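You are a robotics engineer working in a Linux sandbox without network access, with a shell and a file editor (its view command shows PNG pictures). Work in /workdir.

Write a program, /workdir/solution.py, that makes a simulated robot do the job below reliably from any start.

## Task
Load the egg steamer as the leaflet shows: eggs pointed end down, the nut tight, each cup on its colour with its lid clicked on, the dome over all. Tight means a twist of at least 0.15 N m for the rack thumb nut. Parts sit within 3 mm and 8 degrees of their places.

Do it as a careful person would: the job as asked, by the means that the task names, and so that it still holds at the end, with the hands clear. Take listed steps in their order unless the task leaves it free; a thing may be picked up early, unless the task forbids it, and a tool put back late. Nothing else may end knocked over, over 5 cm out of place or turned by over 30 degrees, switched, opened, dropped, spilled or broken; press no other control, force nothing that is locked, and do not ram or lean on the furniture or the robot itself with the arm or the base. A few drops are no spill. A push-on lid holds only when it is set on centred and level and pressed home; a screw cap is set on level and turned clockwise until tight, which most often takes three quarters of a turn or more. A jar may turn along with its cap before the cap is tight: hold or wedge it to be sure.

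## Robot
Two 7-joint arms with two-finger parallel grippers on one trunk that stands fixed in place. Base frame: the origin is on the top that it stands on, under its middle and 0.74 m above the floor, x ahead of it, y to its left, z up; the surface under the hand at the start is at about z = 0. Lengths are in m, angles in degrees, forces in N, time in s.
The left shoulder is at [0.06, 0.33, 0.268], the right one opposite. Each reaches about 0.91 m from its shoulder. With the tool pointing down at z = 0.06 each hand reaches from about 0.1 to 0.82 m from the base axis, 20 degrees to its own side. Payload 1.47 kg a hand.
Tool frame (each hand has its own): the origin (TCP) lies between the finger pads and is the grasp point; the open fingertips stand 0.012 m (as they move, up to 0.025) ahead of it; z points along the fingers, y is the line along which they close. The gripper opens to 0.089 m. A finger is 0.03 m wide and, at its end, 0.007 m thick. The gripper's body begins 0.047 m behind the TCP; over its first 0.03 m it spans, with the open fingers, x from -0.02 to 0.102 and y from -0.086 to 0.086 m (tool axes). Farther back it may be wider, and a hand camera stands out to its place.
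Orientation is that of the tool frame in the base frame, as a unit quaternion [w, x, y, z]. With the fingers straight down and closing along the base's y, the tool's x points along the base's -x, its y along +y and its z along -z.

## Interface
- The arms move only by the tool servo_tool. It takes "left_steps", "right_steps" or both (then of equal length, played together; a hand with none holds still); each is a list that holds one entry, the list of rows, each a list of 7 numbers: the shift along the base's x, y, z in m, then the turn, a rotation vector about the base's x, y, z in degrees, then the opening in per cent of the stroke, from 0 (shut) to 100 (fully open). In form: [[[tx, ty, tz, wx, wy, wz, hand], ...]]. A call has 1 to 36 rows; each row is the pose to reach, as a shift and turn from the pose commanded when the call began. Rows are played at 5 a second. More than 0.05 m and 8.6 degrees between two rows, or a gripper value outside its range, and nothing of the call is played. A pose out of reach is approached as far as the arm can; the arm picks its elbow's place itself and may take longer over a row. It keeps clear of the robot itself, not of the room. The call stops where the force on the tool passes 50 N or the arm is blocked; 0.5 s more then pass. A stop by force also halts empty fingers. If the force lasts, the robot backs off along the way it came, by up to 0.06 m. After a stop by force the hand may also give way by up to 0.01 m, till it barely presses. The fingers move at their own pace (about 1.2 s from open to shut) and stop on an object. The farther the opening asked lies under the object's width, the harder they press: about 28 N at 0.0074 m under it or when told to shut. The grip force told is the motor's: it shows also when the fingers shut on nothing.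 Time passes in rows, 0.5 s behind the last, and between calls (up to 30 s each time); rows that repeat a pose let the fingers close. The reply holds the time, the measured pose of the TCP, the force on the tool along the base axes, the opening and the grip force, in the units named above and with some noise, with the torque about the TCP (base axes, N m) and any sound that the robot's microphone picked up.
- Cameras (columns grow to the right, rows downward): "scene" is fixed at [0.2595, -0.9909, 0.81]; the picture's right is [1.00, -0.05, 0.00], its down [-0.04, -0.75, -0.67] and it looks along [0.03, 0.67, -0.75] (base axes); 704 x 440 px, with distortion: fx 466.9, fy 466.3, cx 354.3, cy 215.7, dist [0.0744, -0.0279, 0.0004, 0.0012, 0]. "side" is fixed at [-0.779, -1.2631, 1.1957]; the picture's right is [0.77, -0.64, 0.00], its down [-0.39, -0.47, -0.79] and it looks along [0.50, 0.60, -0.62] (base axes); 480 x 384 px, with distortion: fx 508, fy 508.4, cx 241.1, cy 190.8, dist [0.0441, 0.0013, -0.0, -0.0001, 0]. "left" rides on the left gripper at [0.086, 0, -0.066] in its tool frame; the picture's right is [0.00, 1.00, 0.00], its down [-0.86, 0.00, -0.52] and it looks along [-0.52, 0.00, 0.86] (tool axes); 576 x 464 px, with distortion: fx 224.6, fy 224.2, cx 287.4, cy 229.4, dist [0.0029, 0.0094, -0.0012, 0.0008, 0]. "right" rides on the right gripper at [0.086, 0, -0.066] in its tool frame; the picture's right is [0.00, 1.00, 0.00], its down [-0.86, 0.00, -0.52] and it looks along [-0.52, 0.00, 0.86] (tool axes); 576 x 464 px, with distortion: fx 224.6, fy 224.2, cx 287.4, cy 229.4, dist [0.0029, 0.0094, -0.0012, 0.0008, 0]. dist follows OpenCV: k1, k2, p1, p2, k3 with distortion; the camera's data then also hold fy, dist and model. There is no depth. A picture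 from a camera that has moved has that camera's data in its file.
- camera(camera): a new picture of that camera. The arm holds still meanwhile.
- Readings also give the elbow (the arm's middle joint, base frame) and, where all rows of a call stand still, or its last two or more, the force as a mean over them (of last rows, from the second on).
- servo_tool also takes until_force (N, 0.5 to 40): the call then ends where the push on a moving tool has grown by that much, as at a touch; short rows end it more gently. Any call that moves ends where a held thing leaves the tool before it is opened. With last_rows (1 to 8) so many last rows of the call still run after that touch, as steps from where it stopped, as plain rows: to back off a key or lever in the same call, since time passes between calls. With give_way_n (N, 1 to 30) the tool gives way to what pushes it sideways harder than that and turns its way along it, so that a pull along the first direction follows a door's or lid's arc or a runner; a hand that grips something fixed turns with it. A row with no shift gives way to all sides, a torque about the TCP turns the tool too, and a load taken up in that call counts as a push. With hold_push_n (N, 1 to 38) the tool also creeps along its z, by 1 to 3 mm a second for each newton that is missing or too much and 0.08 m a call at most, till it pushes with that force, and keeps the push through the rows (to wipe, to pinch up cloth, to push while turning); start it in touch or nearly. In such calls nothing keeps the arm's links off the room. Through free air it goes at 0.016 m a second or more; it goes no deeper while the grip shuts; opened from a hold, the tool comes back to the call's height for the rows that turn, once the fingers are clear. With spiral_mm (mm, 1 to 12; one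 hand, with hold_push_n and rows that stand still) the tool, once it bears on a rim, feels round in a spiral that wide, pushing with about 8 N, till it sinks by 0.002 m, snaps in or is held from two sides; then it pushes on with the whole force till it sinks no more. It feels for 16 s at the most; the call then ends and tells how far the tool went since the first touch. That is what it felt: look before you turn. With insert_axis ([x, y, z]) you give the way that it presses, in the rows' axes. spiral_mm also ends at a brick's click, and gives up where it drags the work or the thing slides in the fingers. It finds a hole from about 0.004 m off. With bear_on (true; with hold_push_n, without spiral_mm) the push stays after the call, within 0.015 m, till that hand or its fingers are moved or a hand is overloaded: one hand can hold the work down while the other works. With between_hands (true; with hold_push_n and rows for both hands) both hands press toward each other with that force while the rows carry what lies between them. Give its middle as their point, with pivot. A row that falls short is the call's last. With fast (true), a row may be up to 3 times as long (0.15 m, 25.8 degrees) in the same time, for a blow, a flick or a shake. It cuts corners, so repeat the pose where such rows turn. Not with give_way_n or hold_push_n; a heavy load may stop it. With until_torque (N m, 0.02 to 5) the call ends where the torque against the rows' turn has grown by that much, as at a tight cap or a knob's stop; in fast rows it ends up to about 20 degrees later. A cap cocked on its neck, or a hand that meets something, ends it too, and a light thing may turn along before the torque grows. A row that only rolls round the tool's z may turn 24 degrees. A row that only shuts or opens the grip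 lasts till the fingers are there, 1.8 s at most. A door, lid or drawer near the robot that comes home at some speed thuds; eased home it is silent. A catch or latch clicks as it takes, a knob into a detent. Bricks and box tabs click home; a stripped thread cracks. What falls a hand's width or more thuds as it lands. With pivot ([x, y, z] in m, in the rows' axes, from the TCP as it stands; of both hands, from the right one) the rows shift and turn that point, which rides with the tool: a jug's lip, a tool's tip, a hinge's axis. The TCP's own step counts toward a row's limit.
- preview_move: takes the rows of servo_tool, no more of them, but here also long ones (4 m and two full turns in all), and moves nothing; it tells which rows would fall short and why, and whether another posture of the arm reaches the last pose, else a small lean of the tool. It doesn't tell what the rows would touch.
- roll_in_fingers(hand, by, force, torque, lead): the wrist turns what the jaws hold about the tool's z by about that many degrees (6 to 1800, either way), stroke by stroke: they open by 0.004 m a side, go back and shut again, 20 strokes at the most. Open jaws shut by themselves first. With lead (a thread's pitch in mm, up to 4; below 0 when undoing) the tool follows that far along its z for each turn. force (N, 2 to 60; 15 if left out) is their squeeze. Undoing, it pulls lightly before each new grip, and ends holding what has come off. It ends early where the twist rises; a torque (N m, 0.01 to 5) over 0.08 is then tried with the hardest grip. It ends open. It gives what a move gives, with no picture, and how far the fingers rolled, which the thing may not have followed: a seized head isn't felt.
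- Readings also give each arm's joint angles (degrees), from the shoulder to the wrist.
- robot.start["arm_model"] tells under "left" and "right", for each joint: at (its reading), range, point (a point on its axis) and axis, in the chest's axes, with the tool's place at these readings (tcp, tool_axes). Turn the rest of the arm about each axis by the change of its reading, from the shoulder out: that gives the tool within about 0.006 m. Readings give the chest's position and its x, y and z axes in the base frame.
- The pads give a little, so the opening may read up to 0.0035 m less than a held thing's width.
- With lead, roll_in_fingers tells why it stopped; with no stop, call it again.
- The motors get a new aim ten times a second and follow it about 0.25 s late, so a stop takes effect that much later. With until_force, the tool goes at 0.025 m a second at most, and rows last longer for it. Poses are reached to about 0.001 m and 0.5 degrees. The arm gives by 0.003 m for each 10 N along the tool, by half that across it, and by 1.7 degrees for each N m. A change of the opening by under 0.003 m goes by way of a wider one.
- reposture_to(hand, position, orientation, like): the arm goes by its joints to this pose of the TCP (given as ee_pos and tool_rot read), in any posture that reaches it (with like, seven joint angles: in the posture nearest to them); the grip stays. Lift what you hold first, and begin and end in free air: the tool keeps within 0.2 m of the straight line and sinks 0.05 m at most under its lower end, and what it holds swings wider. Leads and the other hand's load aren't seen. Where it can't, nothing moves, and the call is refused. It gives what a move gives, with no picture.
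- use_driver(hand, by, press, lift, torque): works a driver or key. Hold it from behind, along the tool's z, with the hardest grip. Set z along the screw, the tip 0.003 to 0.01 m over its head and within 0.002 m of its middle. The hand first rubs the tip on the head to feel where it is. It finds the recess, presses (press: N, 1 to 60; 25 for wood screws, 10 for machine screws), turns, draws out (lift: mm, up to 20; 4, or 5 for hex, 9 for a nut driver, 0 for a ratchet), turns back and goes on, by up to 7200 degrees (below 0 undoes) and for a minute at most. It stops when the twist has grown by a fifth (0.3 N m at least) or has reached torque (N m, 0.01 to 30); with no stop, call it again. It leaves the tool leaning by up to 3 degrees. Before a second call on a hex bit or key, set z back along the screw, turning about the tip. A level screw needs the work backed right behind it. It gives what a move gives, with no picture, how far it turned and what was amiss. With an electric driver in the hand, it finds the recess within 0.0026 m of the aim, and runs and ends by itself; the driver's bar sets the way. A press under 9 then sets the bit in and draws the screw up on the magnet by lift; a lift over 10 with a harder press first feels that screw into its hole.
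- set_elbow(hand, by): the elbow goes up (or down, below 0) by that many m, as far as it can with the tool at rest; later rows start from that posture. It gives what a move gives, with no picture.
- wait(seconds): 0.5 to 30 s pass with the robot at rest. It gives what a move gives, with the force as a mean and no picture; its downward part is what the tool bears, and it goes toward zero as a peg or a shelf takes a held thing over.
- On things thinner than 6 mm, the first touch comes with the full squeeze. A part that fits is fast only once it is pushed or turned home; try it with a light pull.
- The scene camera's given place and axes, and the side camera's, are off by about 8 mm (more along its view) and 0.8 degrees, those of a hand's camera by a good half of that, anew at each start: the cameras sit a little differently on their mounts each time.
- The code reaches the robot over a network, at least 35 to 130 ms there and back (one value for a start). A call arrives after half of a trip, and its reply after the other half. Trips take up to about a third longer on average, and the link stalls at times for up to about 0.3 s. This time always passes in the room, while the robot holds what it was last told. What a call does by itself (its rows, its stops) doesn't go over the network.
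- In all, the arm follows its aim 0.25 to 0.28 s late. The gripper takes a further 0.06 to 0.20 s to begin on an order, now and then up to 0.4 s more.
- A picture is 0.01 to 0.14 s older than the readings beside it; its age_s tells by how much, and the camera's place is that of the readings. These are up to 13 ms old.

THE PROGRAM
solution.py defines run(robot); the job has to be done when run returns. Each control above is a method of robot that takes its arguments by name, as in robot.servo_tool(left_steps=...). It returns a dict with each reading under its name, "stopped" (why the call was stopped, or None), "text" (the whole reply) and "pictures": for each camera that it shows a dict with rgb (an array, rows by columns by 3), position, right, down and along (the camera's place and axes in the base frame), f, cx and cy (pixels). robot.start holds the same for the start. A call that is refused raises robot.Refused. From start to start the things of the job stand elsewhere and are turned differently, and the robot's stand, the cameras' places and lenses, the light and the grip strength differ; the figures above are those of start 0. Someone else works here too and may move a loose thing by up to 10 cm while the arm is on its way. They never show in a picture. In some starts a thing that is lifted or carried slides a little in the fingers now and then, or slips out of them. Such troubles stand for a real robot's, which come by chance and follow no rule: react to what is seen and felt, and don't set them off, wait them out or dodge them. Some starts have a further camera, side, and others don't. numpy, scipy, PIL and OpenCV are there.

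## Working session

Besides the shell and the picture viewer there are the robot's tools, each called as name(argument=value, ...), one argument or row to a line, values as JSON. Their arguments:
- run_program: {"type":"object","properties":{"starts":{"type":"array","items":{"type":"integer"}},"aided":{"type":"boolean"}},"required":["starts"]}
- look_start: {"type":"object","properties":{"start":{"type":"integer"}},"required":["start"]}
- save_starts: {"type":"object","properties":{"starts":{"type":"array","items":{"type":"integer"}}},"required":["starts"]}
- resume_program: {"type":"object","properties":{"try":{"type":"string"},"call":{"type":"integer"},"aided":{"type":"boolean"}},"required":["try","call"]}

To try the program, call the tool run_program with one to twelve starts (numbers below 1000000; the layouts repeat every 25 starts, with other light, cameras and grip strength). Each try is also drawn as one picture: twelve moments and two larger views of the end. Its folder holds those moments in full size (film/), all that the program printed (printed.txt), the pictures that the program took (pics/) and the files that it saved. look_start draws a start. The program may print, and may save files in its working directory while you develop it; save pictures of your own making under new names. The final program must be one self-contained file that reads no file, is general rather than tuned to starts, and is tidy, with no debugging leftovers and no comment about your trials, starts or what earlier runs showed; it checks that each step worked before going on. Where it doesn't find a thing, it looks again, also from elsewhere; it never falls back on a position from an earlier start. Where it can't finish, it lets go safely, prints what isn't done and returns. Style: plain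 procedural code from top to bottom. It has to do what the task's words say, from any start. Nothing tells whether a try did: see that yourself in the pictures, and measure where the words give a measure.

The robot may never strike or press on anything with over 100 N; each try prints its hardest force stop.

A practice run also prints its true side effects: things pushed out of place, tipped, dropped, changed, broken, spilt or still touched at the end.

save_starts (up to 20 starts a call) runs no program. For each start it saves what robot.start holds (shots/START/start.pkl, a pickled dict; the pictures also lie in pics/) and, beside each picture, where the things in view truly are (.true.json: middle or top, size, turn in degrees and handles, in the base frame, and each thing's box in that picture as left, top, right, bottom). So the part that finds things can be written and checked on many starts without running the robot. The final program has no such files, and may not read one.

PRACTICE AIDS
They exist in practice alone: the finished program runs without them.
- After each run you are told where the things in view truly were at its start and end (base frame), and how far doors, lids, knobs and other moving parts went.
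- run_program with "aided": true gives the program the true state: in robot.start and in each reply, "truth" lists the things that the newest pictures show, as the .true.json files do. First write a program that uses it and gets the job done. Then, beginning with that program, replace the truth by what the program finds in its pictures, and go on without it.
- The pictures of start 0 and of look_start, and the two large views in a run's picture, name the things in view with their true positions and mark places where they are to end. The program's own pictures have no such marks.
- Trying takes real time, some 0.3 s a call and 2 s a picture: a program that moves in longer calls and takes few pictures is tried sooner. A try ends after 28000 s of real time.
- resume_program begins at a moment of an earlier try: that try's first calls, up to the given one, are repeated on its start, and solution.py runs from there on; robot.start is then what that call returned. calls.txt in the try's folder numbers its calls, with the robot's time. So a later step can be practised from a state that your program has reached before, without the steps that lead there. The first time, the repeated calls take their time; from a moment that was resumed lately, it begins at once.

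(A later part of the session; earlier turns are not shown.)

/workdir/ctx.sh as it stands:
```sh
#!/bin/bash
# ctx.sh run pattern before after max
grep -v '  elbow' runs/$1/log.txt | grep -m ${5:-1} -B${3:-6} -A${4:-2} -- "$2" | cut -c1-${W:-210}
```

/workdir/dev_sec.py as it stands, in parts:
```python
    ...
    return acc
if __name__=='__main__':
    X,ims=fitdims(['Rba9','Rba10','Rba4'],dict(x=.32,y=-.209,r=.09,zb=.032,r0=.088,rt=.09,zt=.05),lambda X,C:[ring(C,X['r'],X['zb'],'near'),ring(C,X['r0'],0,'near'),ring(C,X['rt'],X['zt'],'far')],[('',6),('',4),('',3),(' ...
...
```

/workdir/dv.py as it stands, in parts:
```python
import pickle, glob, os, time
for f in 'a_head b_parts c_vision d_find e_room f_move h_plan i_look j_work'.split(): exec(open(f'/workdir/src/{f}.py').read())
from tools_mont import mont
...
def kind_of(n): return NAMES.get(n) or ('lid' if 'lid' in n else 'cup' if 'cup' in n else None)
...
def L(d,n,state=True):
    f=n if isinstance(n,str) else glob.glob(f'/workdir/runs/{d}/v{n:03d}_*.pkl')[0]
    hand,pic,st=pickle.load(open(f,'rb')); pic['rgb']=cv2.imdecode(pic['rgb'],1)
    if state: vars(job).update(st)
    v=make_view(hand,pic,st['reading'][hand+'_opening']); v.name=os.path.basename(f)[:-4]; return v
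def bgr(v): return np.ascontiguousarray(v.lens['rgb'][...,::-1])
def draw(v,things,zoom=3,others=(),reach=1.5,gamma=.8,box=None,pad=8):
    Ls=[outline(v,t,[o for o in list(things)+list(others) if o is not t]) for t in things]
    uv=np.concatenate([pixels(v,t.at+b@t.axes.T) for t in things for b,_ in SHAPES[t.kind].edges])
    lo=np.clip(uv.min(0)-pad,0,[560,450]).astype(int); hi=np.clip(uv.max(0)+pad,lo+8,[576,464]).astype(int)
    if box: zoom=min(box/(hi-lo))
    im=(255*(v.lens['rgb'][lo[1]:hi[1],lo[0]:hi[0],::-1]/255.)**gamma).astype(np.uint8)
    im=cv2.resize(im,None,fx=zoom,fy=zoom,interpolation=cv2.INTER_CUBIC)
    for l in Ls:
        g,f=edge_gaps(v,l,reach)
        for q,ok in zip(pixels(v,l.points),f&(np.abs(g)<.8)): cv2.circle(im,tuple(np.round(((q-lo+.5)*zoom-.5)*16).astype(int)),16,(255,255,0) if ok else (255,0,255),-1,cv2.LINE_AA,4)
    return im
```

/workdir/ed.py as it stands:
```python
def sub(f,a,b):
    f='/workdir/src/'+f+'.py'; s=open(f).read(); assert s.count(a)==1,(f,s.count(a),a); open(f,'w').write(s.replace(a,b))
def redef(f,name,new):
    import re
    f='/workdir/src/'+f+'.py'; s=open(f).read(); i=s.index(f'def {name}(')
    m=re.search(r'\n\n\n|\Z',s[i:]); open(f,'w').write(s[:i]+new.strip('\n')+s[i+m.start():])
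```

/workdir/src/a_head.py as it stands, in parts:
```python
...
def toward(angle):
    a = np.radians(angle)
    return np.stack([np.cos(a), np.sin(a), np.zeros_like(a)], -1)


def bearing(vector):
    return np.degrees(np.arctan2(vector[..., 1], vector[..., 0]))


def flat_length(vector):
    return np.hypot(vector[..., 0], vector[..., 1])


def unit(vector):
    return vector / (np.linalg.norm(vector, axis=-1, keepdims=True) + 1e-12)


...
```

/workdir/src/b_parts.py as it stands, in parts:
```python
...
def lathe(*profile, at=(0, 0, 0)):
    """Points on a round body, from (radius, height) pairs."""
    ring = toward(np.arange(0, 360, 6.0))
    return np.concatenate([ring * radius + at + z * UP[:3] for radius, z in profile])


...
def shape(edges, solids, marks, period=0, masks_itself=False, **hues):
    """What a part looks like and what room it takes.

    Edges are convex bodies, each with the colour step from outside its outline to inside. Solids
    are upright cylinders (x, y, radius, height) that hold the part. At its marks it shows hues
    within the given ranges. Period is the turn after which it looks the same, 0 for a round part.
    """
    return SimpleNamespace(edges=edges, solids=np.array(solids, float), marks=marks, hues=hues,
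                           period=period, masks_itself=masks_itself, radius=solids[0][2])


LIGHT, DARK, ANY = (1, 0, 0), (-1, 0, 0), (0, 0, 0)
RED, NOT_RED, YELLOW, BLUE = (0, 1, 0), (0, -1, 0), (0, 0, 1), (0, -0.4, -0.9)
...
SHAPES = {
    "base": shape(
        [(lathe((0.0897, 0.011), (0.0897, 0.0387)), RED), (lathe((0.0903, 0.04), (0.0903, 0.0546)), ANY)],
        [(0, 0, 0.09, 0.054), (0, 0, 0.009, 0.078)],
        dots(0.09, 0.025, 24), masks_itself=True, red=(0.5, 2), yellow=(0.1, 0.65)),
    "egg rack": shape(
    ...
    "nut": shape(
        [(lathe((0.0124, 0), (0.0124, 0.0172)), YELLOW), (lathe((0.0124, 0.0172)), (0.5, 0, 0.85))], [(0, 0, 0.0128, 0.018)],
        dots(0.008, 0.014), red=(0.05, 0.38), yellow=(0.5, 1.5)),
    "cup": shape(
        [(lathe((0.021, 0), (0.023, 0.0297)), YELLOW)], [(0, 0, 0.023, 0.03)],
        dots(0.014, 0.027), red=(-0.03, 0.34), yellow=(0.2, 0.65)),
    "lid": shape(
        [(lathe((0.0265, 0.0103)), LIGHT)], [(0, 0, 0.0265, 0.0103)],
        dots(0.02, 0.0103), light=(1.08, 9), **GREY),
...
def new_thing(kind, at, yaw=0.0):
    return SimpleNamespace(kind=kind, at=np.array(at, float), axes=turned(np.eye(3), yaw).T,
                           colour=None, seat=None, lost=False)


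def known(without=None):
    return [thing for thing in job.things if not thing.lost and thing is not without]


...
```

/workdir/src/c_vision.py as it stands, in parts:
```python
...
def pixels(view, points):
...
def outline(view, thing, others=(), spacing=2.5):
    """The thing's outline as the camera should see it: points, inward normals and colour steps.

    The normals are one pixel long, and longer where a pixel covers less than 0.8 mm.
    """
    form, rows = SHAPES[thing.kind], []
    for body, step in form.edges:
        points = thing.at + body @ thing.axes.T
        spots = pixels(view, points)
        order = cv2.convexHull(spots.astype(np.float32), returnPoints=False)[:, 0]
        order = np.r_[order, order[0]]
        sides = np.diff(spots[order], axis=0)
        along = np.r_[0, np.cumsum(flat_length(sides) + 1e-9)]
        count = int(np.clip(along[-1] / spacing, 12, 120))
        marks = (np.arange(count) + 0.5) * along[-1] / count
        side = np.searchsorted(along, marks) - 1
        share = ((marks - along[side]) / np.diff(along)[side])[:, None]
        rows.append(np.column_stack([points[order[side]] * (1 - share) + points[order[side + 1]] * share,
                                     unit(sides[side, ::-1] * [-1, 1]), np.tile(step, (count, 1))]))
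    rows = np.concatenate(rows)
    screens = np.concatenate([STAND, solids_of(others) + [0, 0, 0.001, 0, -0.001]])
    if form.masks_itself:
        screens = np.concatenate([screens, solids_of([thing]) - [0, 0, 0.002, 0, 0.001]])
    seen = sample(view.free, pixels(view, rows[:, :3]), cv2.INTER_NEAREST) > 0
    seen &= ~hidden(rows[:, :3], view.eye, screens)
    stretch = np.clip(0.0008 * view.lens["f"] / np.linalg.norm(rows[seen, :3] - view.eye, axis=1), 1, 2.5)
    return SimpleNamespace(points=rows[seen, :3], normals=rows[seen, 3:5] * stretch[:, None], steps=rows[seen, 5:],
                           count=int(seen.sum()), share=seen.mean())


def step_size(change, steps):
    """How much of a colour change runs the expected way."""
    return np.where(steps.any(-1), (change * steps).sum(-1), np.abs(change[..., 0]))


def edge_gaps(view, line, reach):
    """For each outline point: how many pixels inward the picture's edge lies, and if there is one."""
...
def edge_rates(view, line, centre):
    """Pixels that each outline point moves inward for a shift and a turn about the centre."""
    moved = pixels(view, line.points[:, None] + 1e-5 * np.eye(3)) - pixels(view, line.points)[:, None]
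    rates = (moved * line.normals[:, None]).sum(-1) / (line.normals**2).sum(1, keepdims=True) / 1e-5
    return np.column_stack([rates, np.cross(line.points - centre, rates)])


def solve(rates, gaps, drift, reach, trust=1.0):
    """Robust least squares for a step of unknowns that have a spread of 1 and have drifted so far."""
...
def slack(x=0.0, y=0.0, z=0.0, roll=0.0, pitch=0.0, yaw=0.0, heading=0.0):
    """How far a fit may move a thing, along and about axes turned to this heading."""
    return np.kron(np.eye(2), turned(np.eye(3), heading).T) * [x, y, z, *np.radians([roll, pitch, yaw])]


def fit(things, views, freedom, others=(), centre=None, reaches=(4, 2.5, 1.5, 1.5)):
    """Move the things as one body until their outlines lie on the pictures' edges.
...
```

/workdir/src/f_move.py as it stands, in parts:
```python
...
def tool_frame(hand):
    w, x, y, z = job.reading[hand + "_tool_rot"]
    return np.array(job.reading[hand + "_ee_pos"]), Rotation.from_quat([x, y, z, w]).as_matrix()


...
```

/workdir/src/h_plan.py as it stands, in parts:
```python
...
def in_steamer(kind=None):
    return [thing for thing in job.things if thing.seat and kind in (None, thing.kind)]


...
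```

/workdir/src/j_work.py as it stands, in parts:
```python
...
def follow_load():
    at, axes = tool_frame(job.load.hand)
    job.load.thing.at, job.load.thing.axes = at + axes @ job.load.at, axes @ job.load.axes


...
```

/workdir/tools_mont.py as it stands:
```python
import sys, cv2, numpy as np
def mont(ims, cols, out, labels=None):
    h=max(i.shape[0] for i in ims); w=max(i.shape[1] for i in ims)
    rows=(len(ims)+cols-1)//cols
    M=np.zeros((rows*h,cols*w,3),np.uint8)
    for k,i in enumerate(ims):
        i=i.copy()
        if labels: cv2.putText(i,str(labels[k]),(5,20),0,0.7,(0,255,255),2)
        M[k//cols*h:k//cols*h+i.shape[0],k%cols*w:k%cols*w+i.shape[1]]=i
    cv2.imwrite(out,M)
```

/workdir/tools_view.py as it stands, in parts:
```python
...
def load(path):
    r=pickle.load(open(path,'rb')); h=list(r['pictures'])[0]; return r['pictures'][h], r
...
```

View /workdir/tmp/m.png

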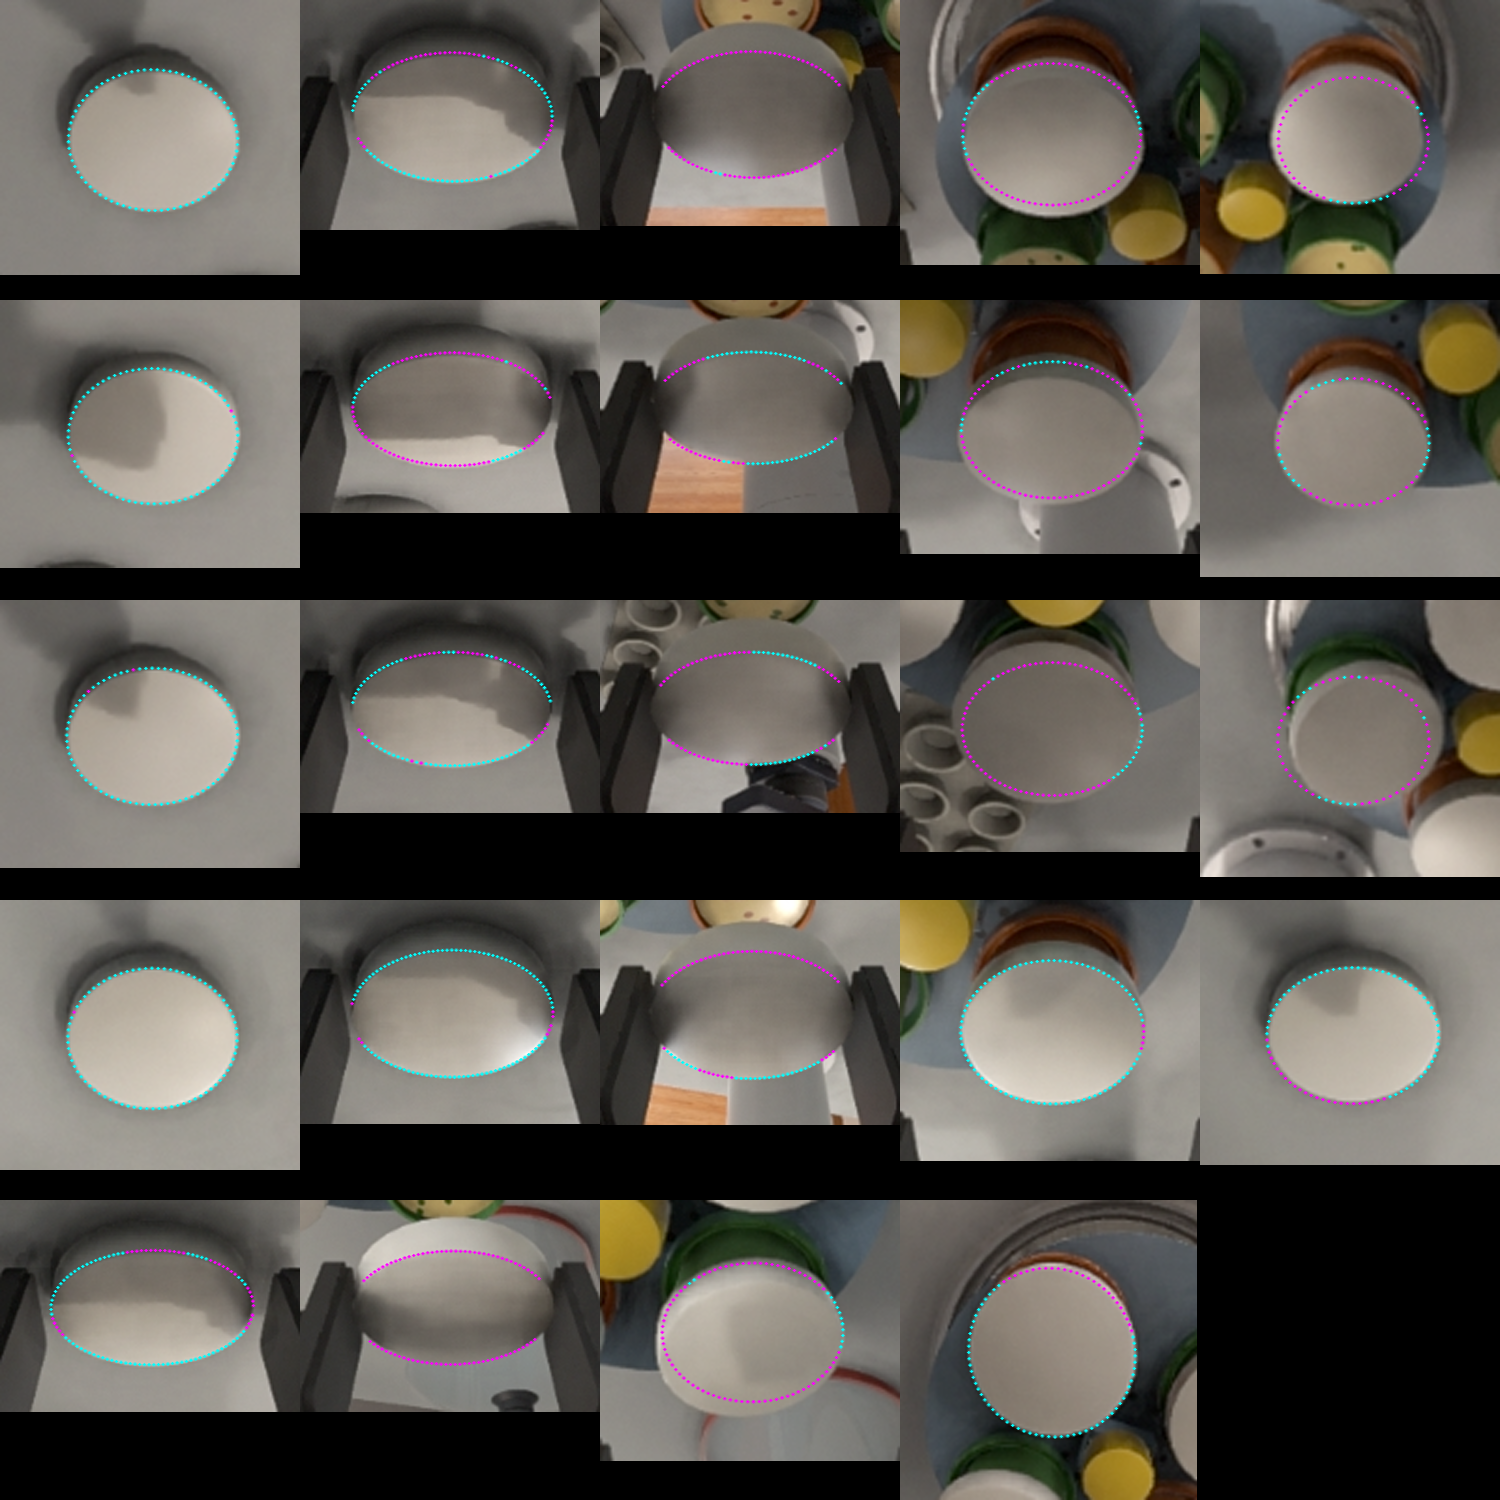

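```bash
cd /workdir && cp -r src tmp/src_018 && python3 - <<'E'
from ed import *
sub('b_parts','''    Edges are convex bodies, each with the colour step from outside its outline to inside. Solids
    are upright cylinders (x, y, radius, height) that hold the part. At its marks it shows hues
    within the given ranges. Period is the turn after which it looks the same, 0 for a round part.
''','''    Edges are convex bodies, each with the colour step from outside its outline to inside, and NEAR
    or FAR if only that side of it shows. Solids are upright cylinders (x, y, radius, height) that
    hold the part. At its marks it shows hues within the given ranges. Period is the turn after
    which it looks the same, 0 for a round part.
''')
sub('b_parts','''LIGHT, DARK, ANY =''','''NEAR, FAR = 1, -1
LIGHT, DARK, ANY =''')
sub('b_parts','''[(lathe((0.021, 0), (0.023, 0.0297)), YELLOW)], [(0, 0, 0.023, 0.03)],''',
'''[(lathe((0.0213, 0), (0.023, 0.0297)), YELLOW), (lathe((0.021, 0.0297)), LIGHT, NEAR),
         (lathe((0.021, 0.0255)), LIGHT, FAR)],
        [(0, 0, 0.023, 0.03)],''')
sub('b_parts','''[(lathe((0.0265, 0.0103)), LIGHT)], [(0, 0, 0.0265, 0.0103)],''',
'''[(lathe((0.0265, 0.0103)), LIGHT), (lathe((0.0265, 0), (0.0265, 0.0103)), ANY)], [(0, 0, 0.0265, 0.0103)],''')
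sub('c_vision','''    for body, step in form.edges:
        points = thing.at + body @ thing.axes.T''','''    for body, step, *facing in form.edges:
        points = thing.at + body @ thing.axes.T''')
sub('c_vision','''        rows.append(np.column_stack([points[order[side]] * (1 - share) + points[order[side + 1]] * share,
                                     unit(sides[side, ::-1] * [-1, 1]), np.tile(step, (count, 1))]))
''','''        rim = points[order[side]] * (1 - share) + points[order[side + 1]] * share
        shown = unit(rim - points.mean(0)) @ toward(bearing(view.eye - thing.at)) * sum(facing) > -0.01 + 0.3 * len(facing)
        rows.append(np.column_stack([rim, unit(sides[side, ::-1] * [-1, 1]), np.tile(step, (count, 1))])[shown])
''')
sub('c_vision','np.abs(change[..., 0]))','np.linalg.norm(change, axis=-1))')
E
sed -i 's/for b,_ in SHAPES\[t.kind\].edges/for b,*_ in SHAPES[t.kind].edges/' dv.py
cat > mkset.py <<'E'
# index of close views with the thing being handled and its truth
from dv import *
S=[]
for d in sorted(glob.glob('runs/018_*'))+sorted(glob.glob('runs/01[57]_*')):
    F=sorted(glob.glob(d+'/v*.pkl')); prev=''
    for f in F:
        who=f.split('_',2)[2][:-4] if 0 else os.path.basename(f)[5:-4]
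        if who in('pick_up','set_down','check_seated'):
            hand,pic,st=pickle.load(open(f,'rb'))
            if not st.get('failed'): continue
            vars(job).update(st); kind=st['failed'][-1][0]; at,_=tool_frame(hand)
            stage={'pick_up':'second' if prev=='first' and at[2]<lastz-.04 else 'first','set_down':'held','check_seated':'seated'}[who]
            C=[x for x in st['truth'] if kind_of(x['name'])==kind]
            x=min(C,key=lambda x:flat_length(np.array(x['centre'])-at)) if C else None
            if x and flat_length(np.array(x['centre'])-at)>.06: x=None
            S.append((f,kind,stage,x)); prev=stage; lastz=at[2]
        else: prev=''
pickle.dump(S,open('tmp/set.pkl','wb'))
import collections; print(sorted(collections.Counter((k,s,x is not None) for _,k,s,x in S).items()))
E
python3 mkset.py
```

```text
[(('cup', 'first', True), 56), (('cup', 'held', True), 51), (('cup', 'seated', True), 46), (('cup', 'second', False), 1), (('cup', 'second', True), 49), (('cup rack', 'first', True), 23), (('cup rack', 'held', True), 18), (('cup rack', 'seated', True), 11), (('cup rack', 'second', True), 22), (('dome', 'first', True), 9), (('dome', 'held', True), 26), (('dome', 'seated', True), 2), (('dome', 'second', True), 9), (('egg', 'first', True), 107), (('egg', 'held', True), 103), (('egg', 'seated', True), 85), (('egg', 'second', True), 107), (('egg rack', 'first', True), 18), (('egg rack', 'held', True), 16), (('egg rack', 'seated', True), 16), (('egg rack', 'second', True), 16), (('lid', 'first', False), 28), (('lid', 'held', False), 28), (('lid', 'seated', False), 25), (('lid', 'second', False), 27), (('nut', 'first', True), 11), (('nut', 'held', True), 12), (('nut', 'seated', True), 11), (('nut', 'second', True), 11), (('post', 'first', True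), 12), (('post', 'held', True), 12), (('post', 'seated', True), 12), (('post', 'second', True), 12)]
```

```bash
cd /workdir && cat > geo.py <<'E'
from dv import *
import copy
S=pickle.load(open('tmp/set.pkl','rb'))
HALF={'cup':.015,'nut':.009,'egg':.0323,'post':.041,'egg rack':.010,'cup rack':.010,'dome':.075}
def true_thing(kind,x): return new_thing(kind,np.array(x['centre'])-[0,0,HALF[kind]],x['yaw'])
def tune(kind,stages):
    edges=SHAPES[kind].edges; V=[]
    for f,k,st,x in S:
        if k==kind and st in stages and x and x['tilt']==0 and (st!='first' and st!='second' or x['centre'][2]<.02): V.append((L(0,f),true_thing(kind,x)))
    A=[];B=[]; nb=len(edges); stat=np.zeros((nb,2))
    for i,(v,t) in enumerate(V):
        (g,),m,_=fit([t],[v],slack(.0006,.0006,.0003),reaches=(2.5,1.5,1.5))
        for j,e in enumerate(edges):
            SHAPES[kind].edges=[e]; l=outline(v,g); gap,ok=edge_gaps(v,l,2); stat[j]+=[(ok&(abs(gap)<.8)).sum(),l.count]
            r=edge_rates(v,l,g.at)[:,:3]; rad=unit((l.points-g.at)*[1,1,0]); z=e[0][:,2]; w=((l.points[:,2]-g.at[2]-z.min())/(np.ptp(z)+1e-9)).clip(0,1)*(np.ptp(z)>0)
            row=np.zeros((l.count,4*nb+2*len(V))); dr=(r*rad).sum(1)
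            row[:,4*j:4*j+4]=np.c_[dr*(1-w),r[:,2]*(1-w),dr*w,r[:,2]*w]*.002
            row[:,4*nb+2*i:4*nb+2*i+2]=r[:,:2]*.0006
            A.append(row[ok]);B.append((gap+r@(g.at-t.at))[ok])
        SHAPES[kind].edges=edges
    A=np.concatenate(A);B=np.concatenate(B); s=solve(A,B,np.zeros(A.shape[1]),2,trust=.1)
    print(kind,len(V),'dr,dz bottom/top mm',np.round(s[:4*nb].reshape(-1,4)*2,2).tolist(),np.round(stat[:,0]/stat[:,1],2))
if __name__=='__main__':
    tune('cup',('first','second','seated')); tune('cup',('first',)); tune('cup',('held',)); tune('nut',('first','second'));tune('nut',('held','seated'))
E
python3 geo.py
```

```text
cup 88 dr,dz bottom/top mm [[0.48, 1.15, 0.16, 0.25], [0.72, 0.62, 0.0, 0.0], [0.02, 1.26, 0.0, 0.0]] [0.68 0.66 0.13]
cup 39 dr,dz bottom/top mm [[0.41, 0.71, 0.2, -0.63], [0.45, -0.29, 0.0, 0.0], [0.52, 0.62, 0.0, 0.0]] [0.78 0.52 0.18]
cup 28 dr,dz bottom/top mm [[0.47, 1.0, 0.16, 0.45], [0.61, 0.71, 0.0, 0.0], [0.2, 1.14, 0.0, 0.0]] [0.56 0.64 0.09]
nut 22 dr,dz bottom/top mm [[0.15, 0.63, 0.09, 0.67], [0.02, 0.8, 0.0, 0.0]] [0.84 0.72]
nut 19 dr,dz bottom/top mm [[0.31, 0.51, 0.14, 0.38], [0.13, 0.59, 0.0, 0.0]] [0.83 0.58]
```

```bash
cd /workdir && python3 - <<'E'
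from ed import *
sub('b_parts','''[(lathe((0.0213, 0), (0.023, 0.0297)), YELLOW), (lathe((0.021, 0.0297)), LIGHT, NEAR),
         (lathe((0.021, 0.0255)), LIGHT, FAR)],''','''[(lathe((0.0218, 0.001), (0.0232, 0.03)), YELLOW), (lathe((0.0216, 0.03)), LIGHT, NEAR),
         (lathe((0.0213, 0.0267)), LIGHT, FAR)],''')
sub('b_parts','''[(lathe((0.0124, 0), (0.0124, 0.0172)), YELLOW), (lathe((0.0124, 0.0172)), (0.5, 0, 0.85))], [(0, 0, 0.0128, 0.018)],''',
'''[(lathe((0.0126, 0.0005), (0.0125, 0.0178)), YELLOW), (lathe((0.0125, 0.0178)), (0.5, 0, 0.85))],
        [(0, 0, 0.0128, 0.018)],''')
E
cat >> geo.py <<'E'
    tune('egg',('first','second')); tune('egg',('seated',)); tune('post',('first','second')); tune('dome',('first','second')); tune('cup rack',('first','second'))
E
python3 geo.py
```

```text
cup 88 dr,dz bottom/top mm [[-0.01, 0.19, -0.02, -0.01], [0.24, 0.37, 0.0, 0.0], [-0.28, 0.07, 0.0, 0.0]] [0.79 0.73 0.99]
cup 39 dr,dz bottom/top mm [[-0.04, -0.16, 0.03, -0.72], [0.01, -0.49, 0.0, 0.0], [0.16, -0.49, 0.0, 0.0]] [0.8  0.62 1.  ]
cup 28 dr,dz bottom/top mm [[0.08, 0.18, -0.17, 0.22], [0.23, 0.56, 0.0, 0.0], [-0.28, 0.14, 0.0, 0.0]] [0.7  0.76 0.95]
nut 22 dr,dz bottom/top mm [[-0.0, 0.24, -0.07, 0.16], [-0.09, 0.21, 0.0, 0.0]] [0.94 0.84]
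nut 19 dr,dz bottom/top mm [[0.25, 0.25, -0.05, -0.09], [0.03, 0.02, 0.0, 0.0]] [0.93 0.65]Traceback (most recent call last):
  File "/workdir/geo.py", line 25, in <module>
    tune('egg',('first','second')); tune('egg',('seated',)); tune('post',('first','second')); tune('dome',('first','second')); tune('cup rack',('first','second'))
    ~~~~^^^^^^^^^^^^^^^^^^^^^^^^^^
  File "/workdir/geo.py", line 21, in tune
    A=np.concatenate(A);B=np.concatenate(B); s=solve(A,B,np.zeros(A.shape[1]),2,trust=.1)
ValueError: need at least one array to concatenate
```

```bash
cd /workdir && grep -l "steamer is not" runs/018*/log.txt; for d in $(grep -l "steamer is not" runs/018*/log.txt); do r=$(basename $(dirname $d)); W=170 ./ctx.sh $r "steamer is not" 6 22 1; done; grep -h "track" runs/018*/log.txt | awk '{print $3,$4}' | awk '{m=substr($2,2)+0; if(m<0.45) print}' | sort | uniq -c | sort -k2,2n | head -40
```

```text
runs/018_start12/log.txt
runs/018_start5/log.txt
1075 look 90 pick_up right call 396
1075    sight cup m0.75 s0.89 d [-0.4, 2.1, 0.0] terr[-0.3, 1.8, 0.0] tilt0
1077    fingers 0.041 0.0459 8.8
1092 look 91 set_down right call 402
1092    held cup m0.66 d [-0.6, -1.3, -0.8] tilt1.2 terr[-1.3, -2.3, -0.6] tilt0
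1092    track 14 m0.24 s1.00 [-0.4, 0.5, 0.0] y-0.1 terr[4.5, 0.9, 0.0] tilt0 yaw-1.8
1092 !! set_down Trouble the steamer is not where it was seen last
1113    servo_tool right [0.1141, -0.4263, 0.0377] [0.1, -0.5, 1.2] TOUCH []
1114    fingers 0.0535 0.0541 0.1
1123 look 92 look_at right call 412
1128 look 93 look_at right call 414
1128 restock False ['egg rack', 'base', 'cup rack', 'cup', 'cup', 'cup', 'egg', 'egg', 'egg', 'egg', 'egg', 'egg', 'post', 'nut']
1139 look 94 look_at right call 418
1139 restock False ['egg rack', 'base', 'cup rack', 'cup', 'cup', 'cup', 'egg', 'egg', 'egg', 'egg', 'egg', 'egg', 'post', 'nut']
1148 look 95 survey right call 421
1151 look 96 survey right call 423
1155 look 97 survey right call 425
1159 look 98 survey right call 428
1169 look 99 survey left call 432
1171 look 100 survey left call 434
1176 look 101 survey left call 436
1178 look 102 survey left call 438
1178 restock True []
1198 look 103 look_at right call 444
1198    track 14 m0.63 s0.94 [0.3, 0.1, 0.0] y-0.8 terr[0.6, 1.0, -0.0] tilt0 yaw-2.4
1198 panel -100.99999999999997 terr[0.4, 1.0, 0.0] tilt0 yaw0.0
1198 PLAN cup right lean 35 w 0.0455 take 300 leave 66 cost 1.1 [110.0, -418.9, -0.9] call 444
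1213 look 104 pick_up right call 449
1213    sight cup m0.63 s1.00 d [1.3, -1.3, 0.0] terr[0.3, 0.8, -0.9] tilt0
809 look 66 pick_up left call 330
809    sight cup rack m0.80 s0.78 d [0.2, -0.2, 0.0] terr[-0.1, 0.8, 0.0] tilt0 yaw0.5
810    fingers 0.006999999999999999 0.0259 27.7
824 look 67 set_down left call 335
824    held cup rack m0.82 d [0.5, 0.3, -2.3] tilt0.5 terr[-0.1, 0.1, 1.0] tilt0 yaw0.2
824    track 9 m0.20 s0.36 [-0.1, 1.5, 0.0] y-0.3 terr[-7.9, -4.1, 0.0] tilt0 yaw0.1
824 !! set_down Trouble the steamer is not where it was seen last
846    servo_tool left [0.3767, 0.2271, 0.0417] [0.8, -0.2, -0.1] TOUCH []
847    fingers 0.034 0.0335 0.1
860 look 68 look_at right call 346
870 look 69 look_at right call 349
870 restock False ['egg rack', 'base', 'egg', 'egg', 'egg', 'egg', 'egg', 'egg', 'post']
881 look 70 look_at right call 353
881 restock False ['egg rack', 'base', 'egg', 'egg', 'egg', 'egg', 'egg', 'egg', 'post']
889 look 71 survey right call 356
892 look 72 survey right call 358
897 look 73 survey right call 361
901 look 74 survey right call 364
911 look 75 survey left call 368
913 look 76 survey left call 370
918 look 77 survey left call 372
920 look 78 survey left call 374
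920 restock True []
942 look 79 look_at right call 380
942    track 9 m0.76 s0.78 [0.7, -0.2, 0.0] y-0.1 terr[-0.5, -0.2, -0.0] tilt0 yaw0.3
942 panel -66.00000000000001 terr[0.5, -0.6, 0.0] tilt0 yaw1.0
942 PLAN cup rack right lean 10 w 0.026 take 90 leave 90 cost 1.4 [375.0, 227.2, 0.5] call 380
947 look 80 pick_up right call 382
947    sight cup rack m0.89 s0.91 d [-0.1, 0.3, 0.0] terr[-0.0, 0.6, 0.5] tilt0 yaw0.4
      1 1 m0.44
      1 9 m0.20
      1 9 m0.28
      1 9 m0.31
      1 9 m0.36
      2 9 m0.26
      2 9 m0.27
      1 12 m0.25
      1 12 m0.26
      1 12 m0.31
      1 12 m0.32
      1 12 m0.43
      1 12 m0.44
      1 13 m0.26
      1 13 m0.29
      1 14 m0.24
      1 16 m0.43
```

```bash
cd /workdir && grep -B2 "track 9 m0.[23]" runs/018*/log.txt | grep look | head -8; python3 - <<'E'
from dv import *
ims=[]
for f,k,st,x in pickle.load(open('tmp/set.pkl','rb')):
    if k=='cup rack' and st=='held' and len(ims)<6 and f.split('/')[1] not in [i[1] for i in ims]:
        v=L(0,f); follow_load()
        im=bgr(v).copy()
        for t in in_steamer():
            l=outline(v,t,known(t)); g,ok=edge_gaps(v,l,1.5)
            for q,o in zip(pixels(v,l.points),ok&(abs(g)<.8)): cv2.circle(im,tuple(q.astype(int)),1,(255,255,0) if o else (255,0,255),-1)
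        ims.append((im,f.split('/')[1]))
mont([i[0] for i in ims],3,'tmp/m.png',[i[1] for i in ims])
E
```

```text
runs/018_start1/log.txt-702 look 63 set_down right call 310
runs/018_start5/log.txt-529 look 52 set_down right call 232
runs/018_start5/log.txt-558 look 53 set_down right call 242
runs/018_start5/log.txt-584 look 54 set_down right call 249
runs/018_start5/log.txt-653 look 57 set_down right call 272
runs/018_start5/log.txt-680 look 58 set_down right call 280
runs/018_start5/log.txt-707 look 59 set_down right call 288
runs/018_start5/log.txt-824 look 67 set_down left call 335
```

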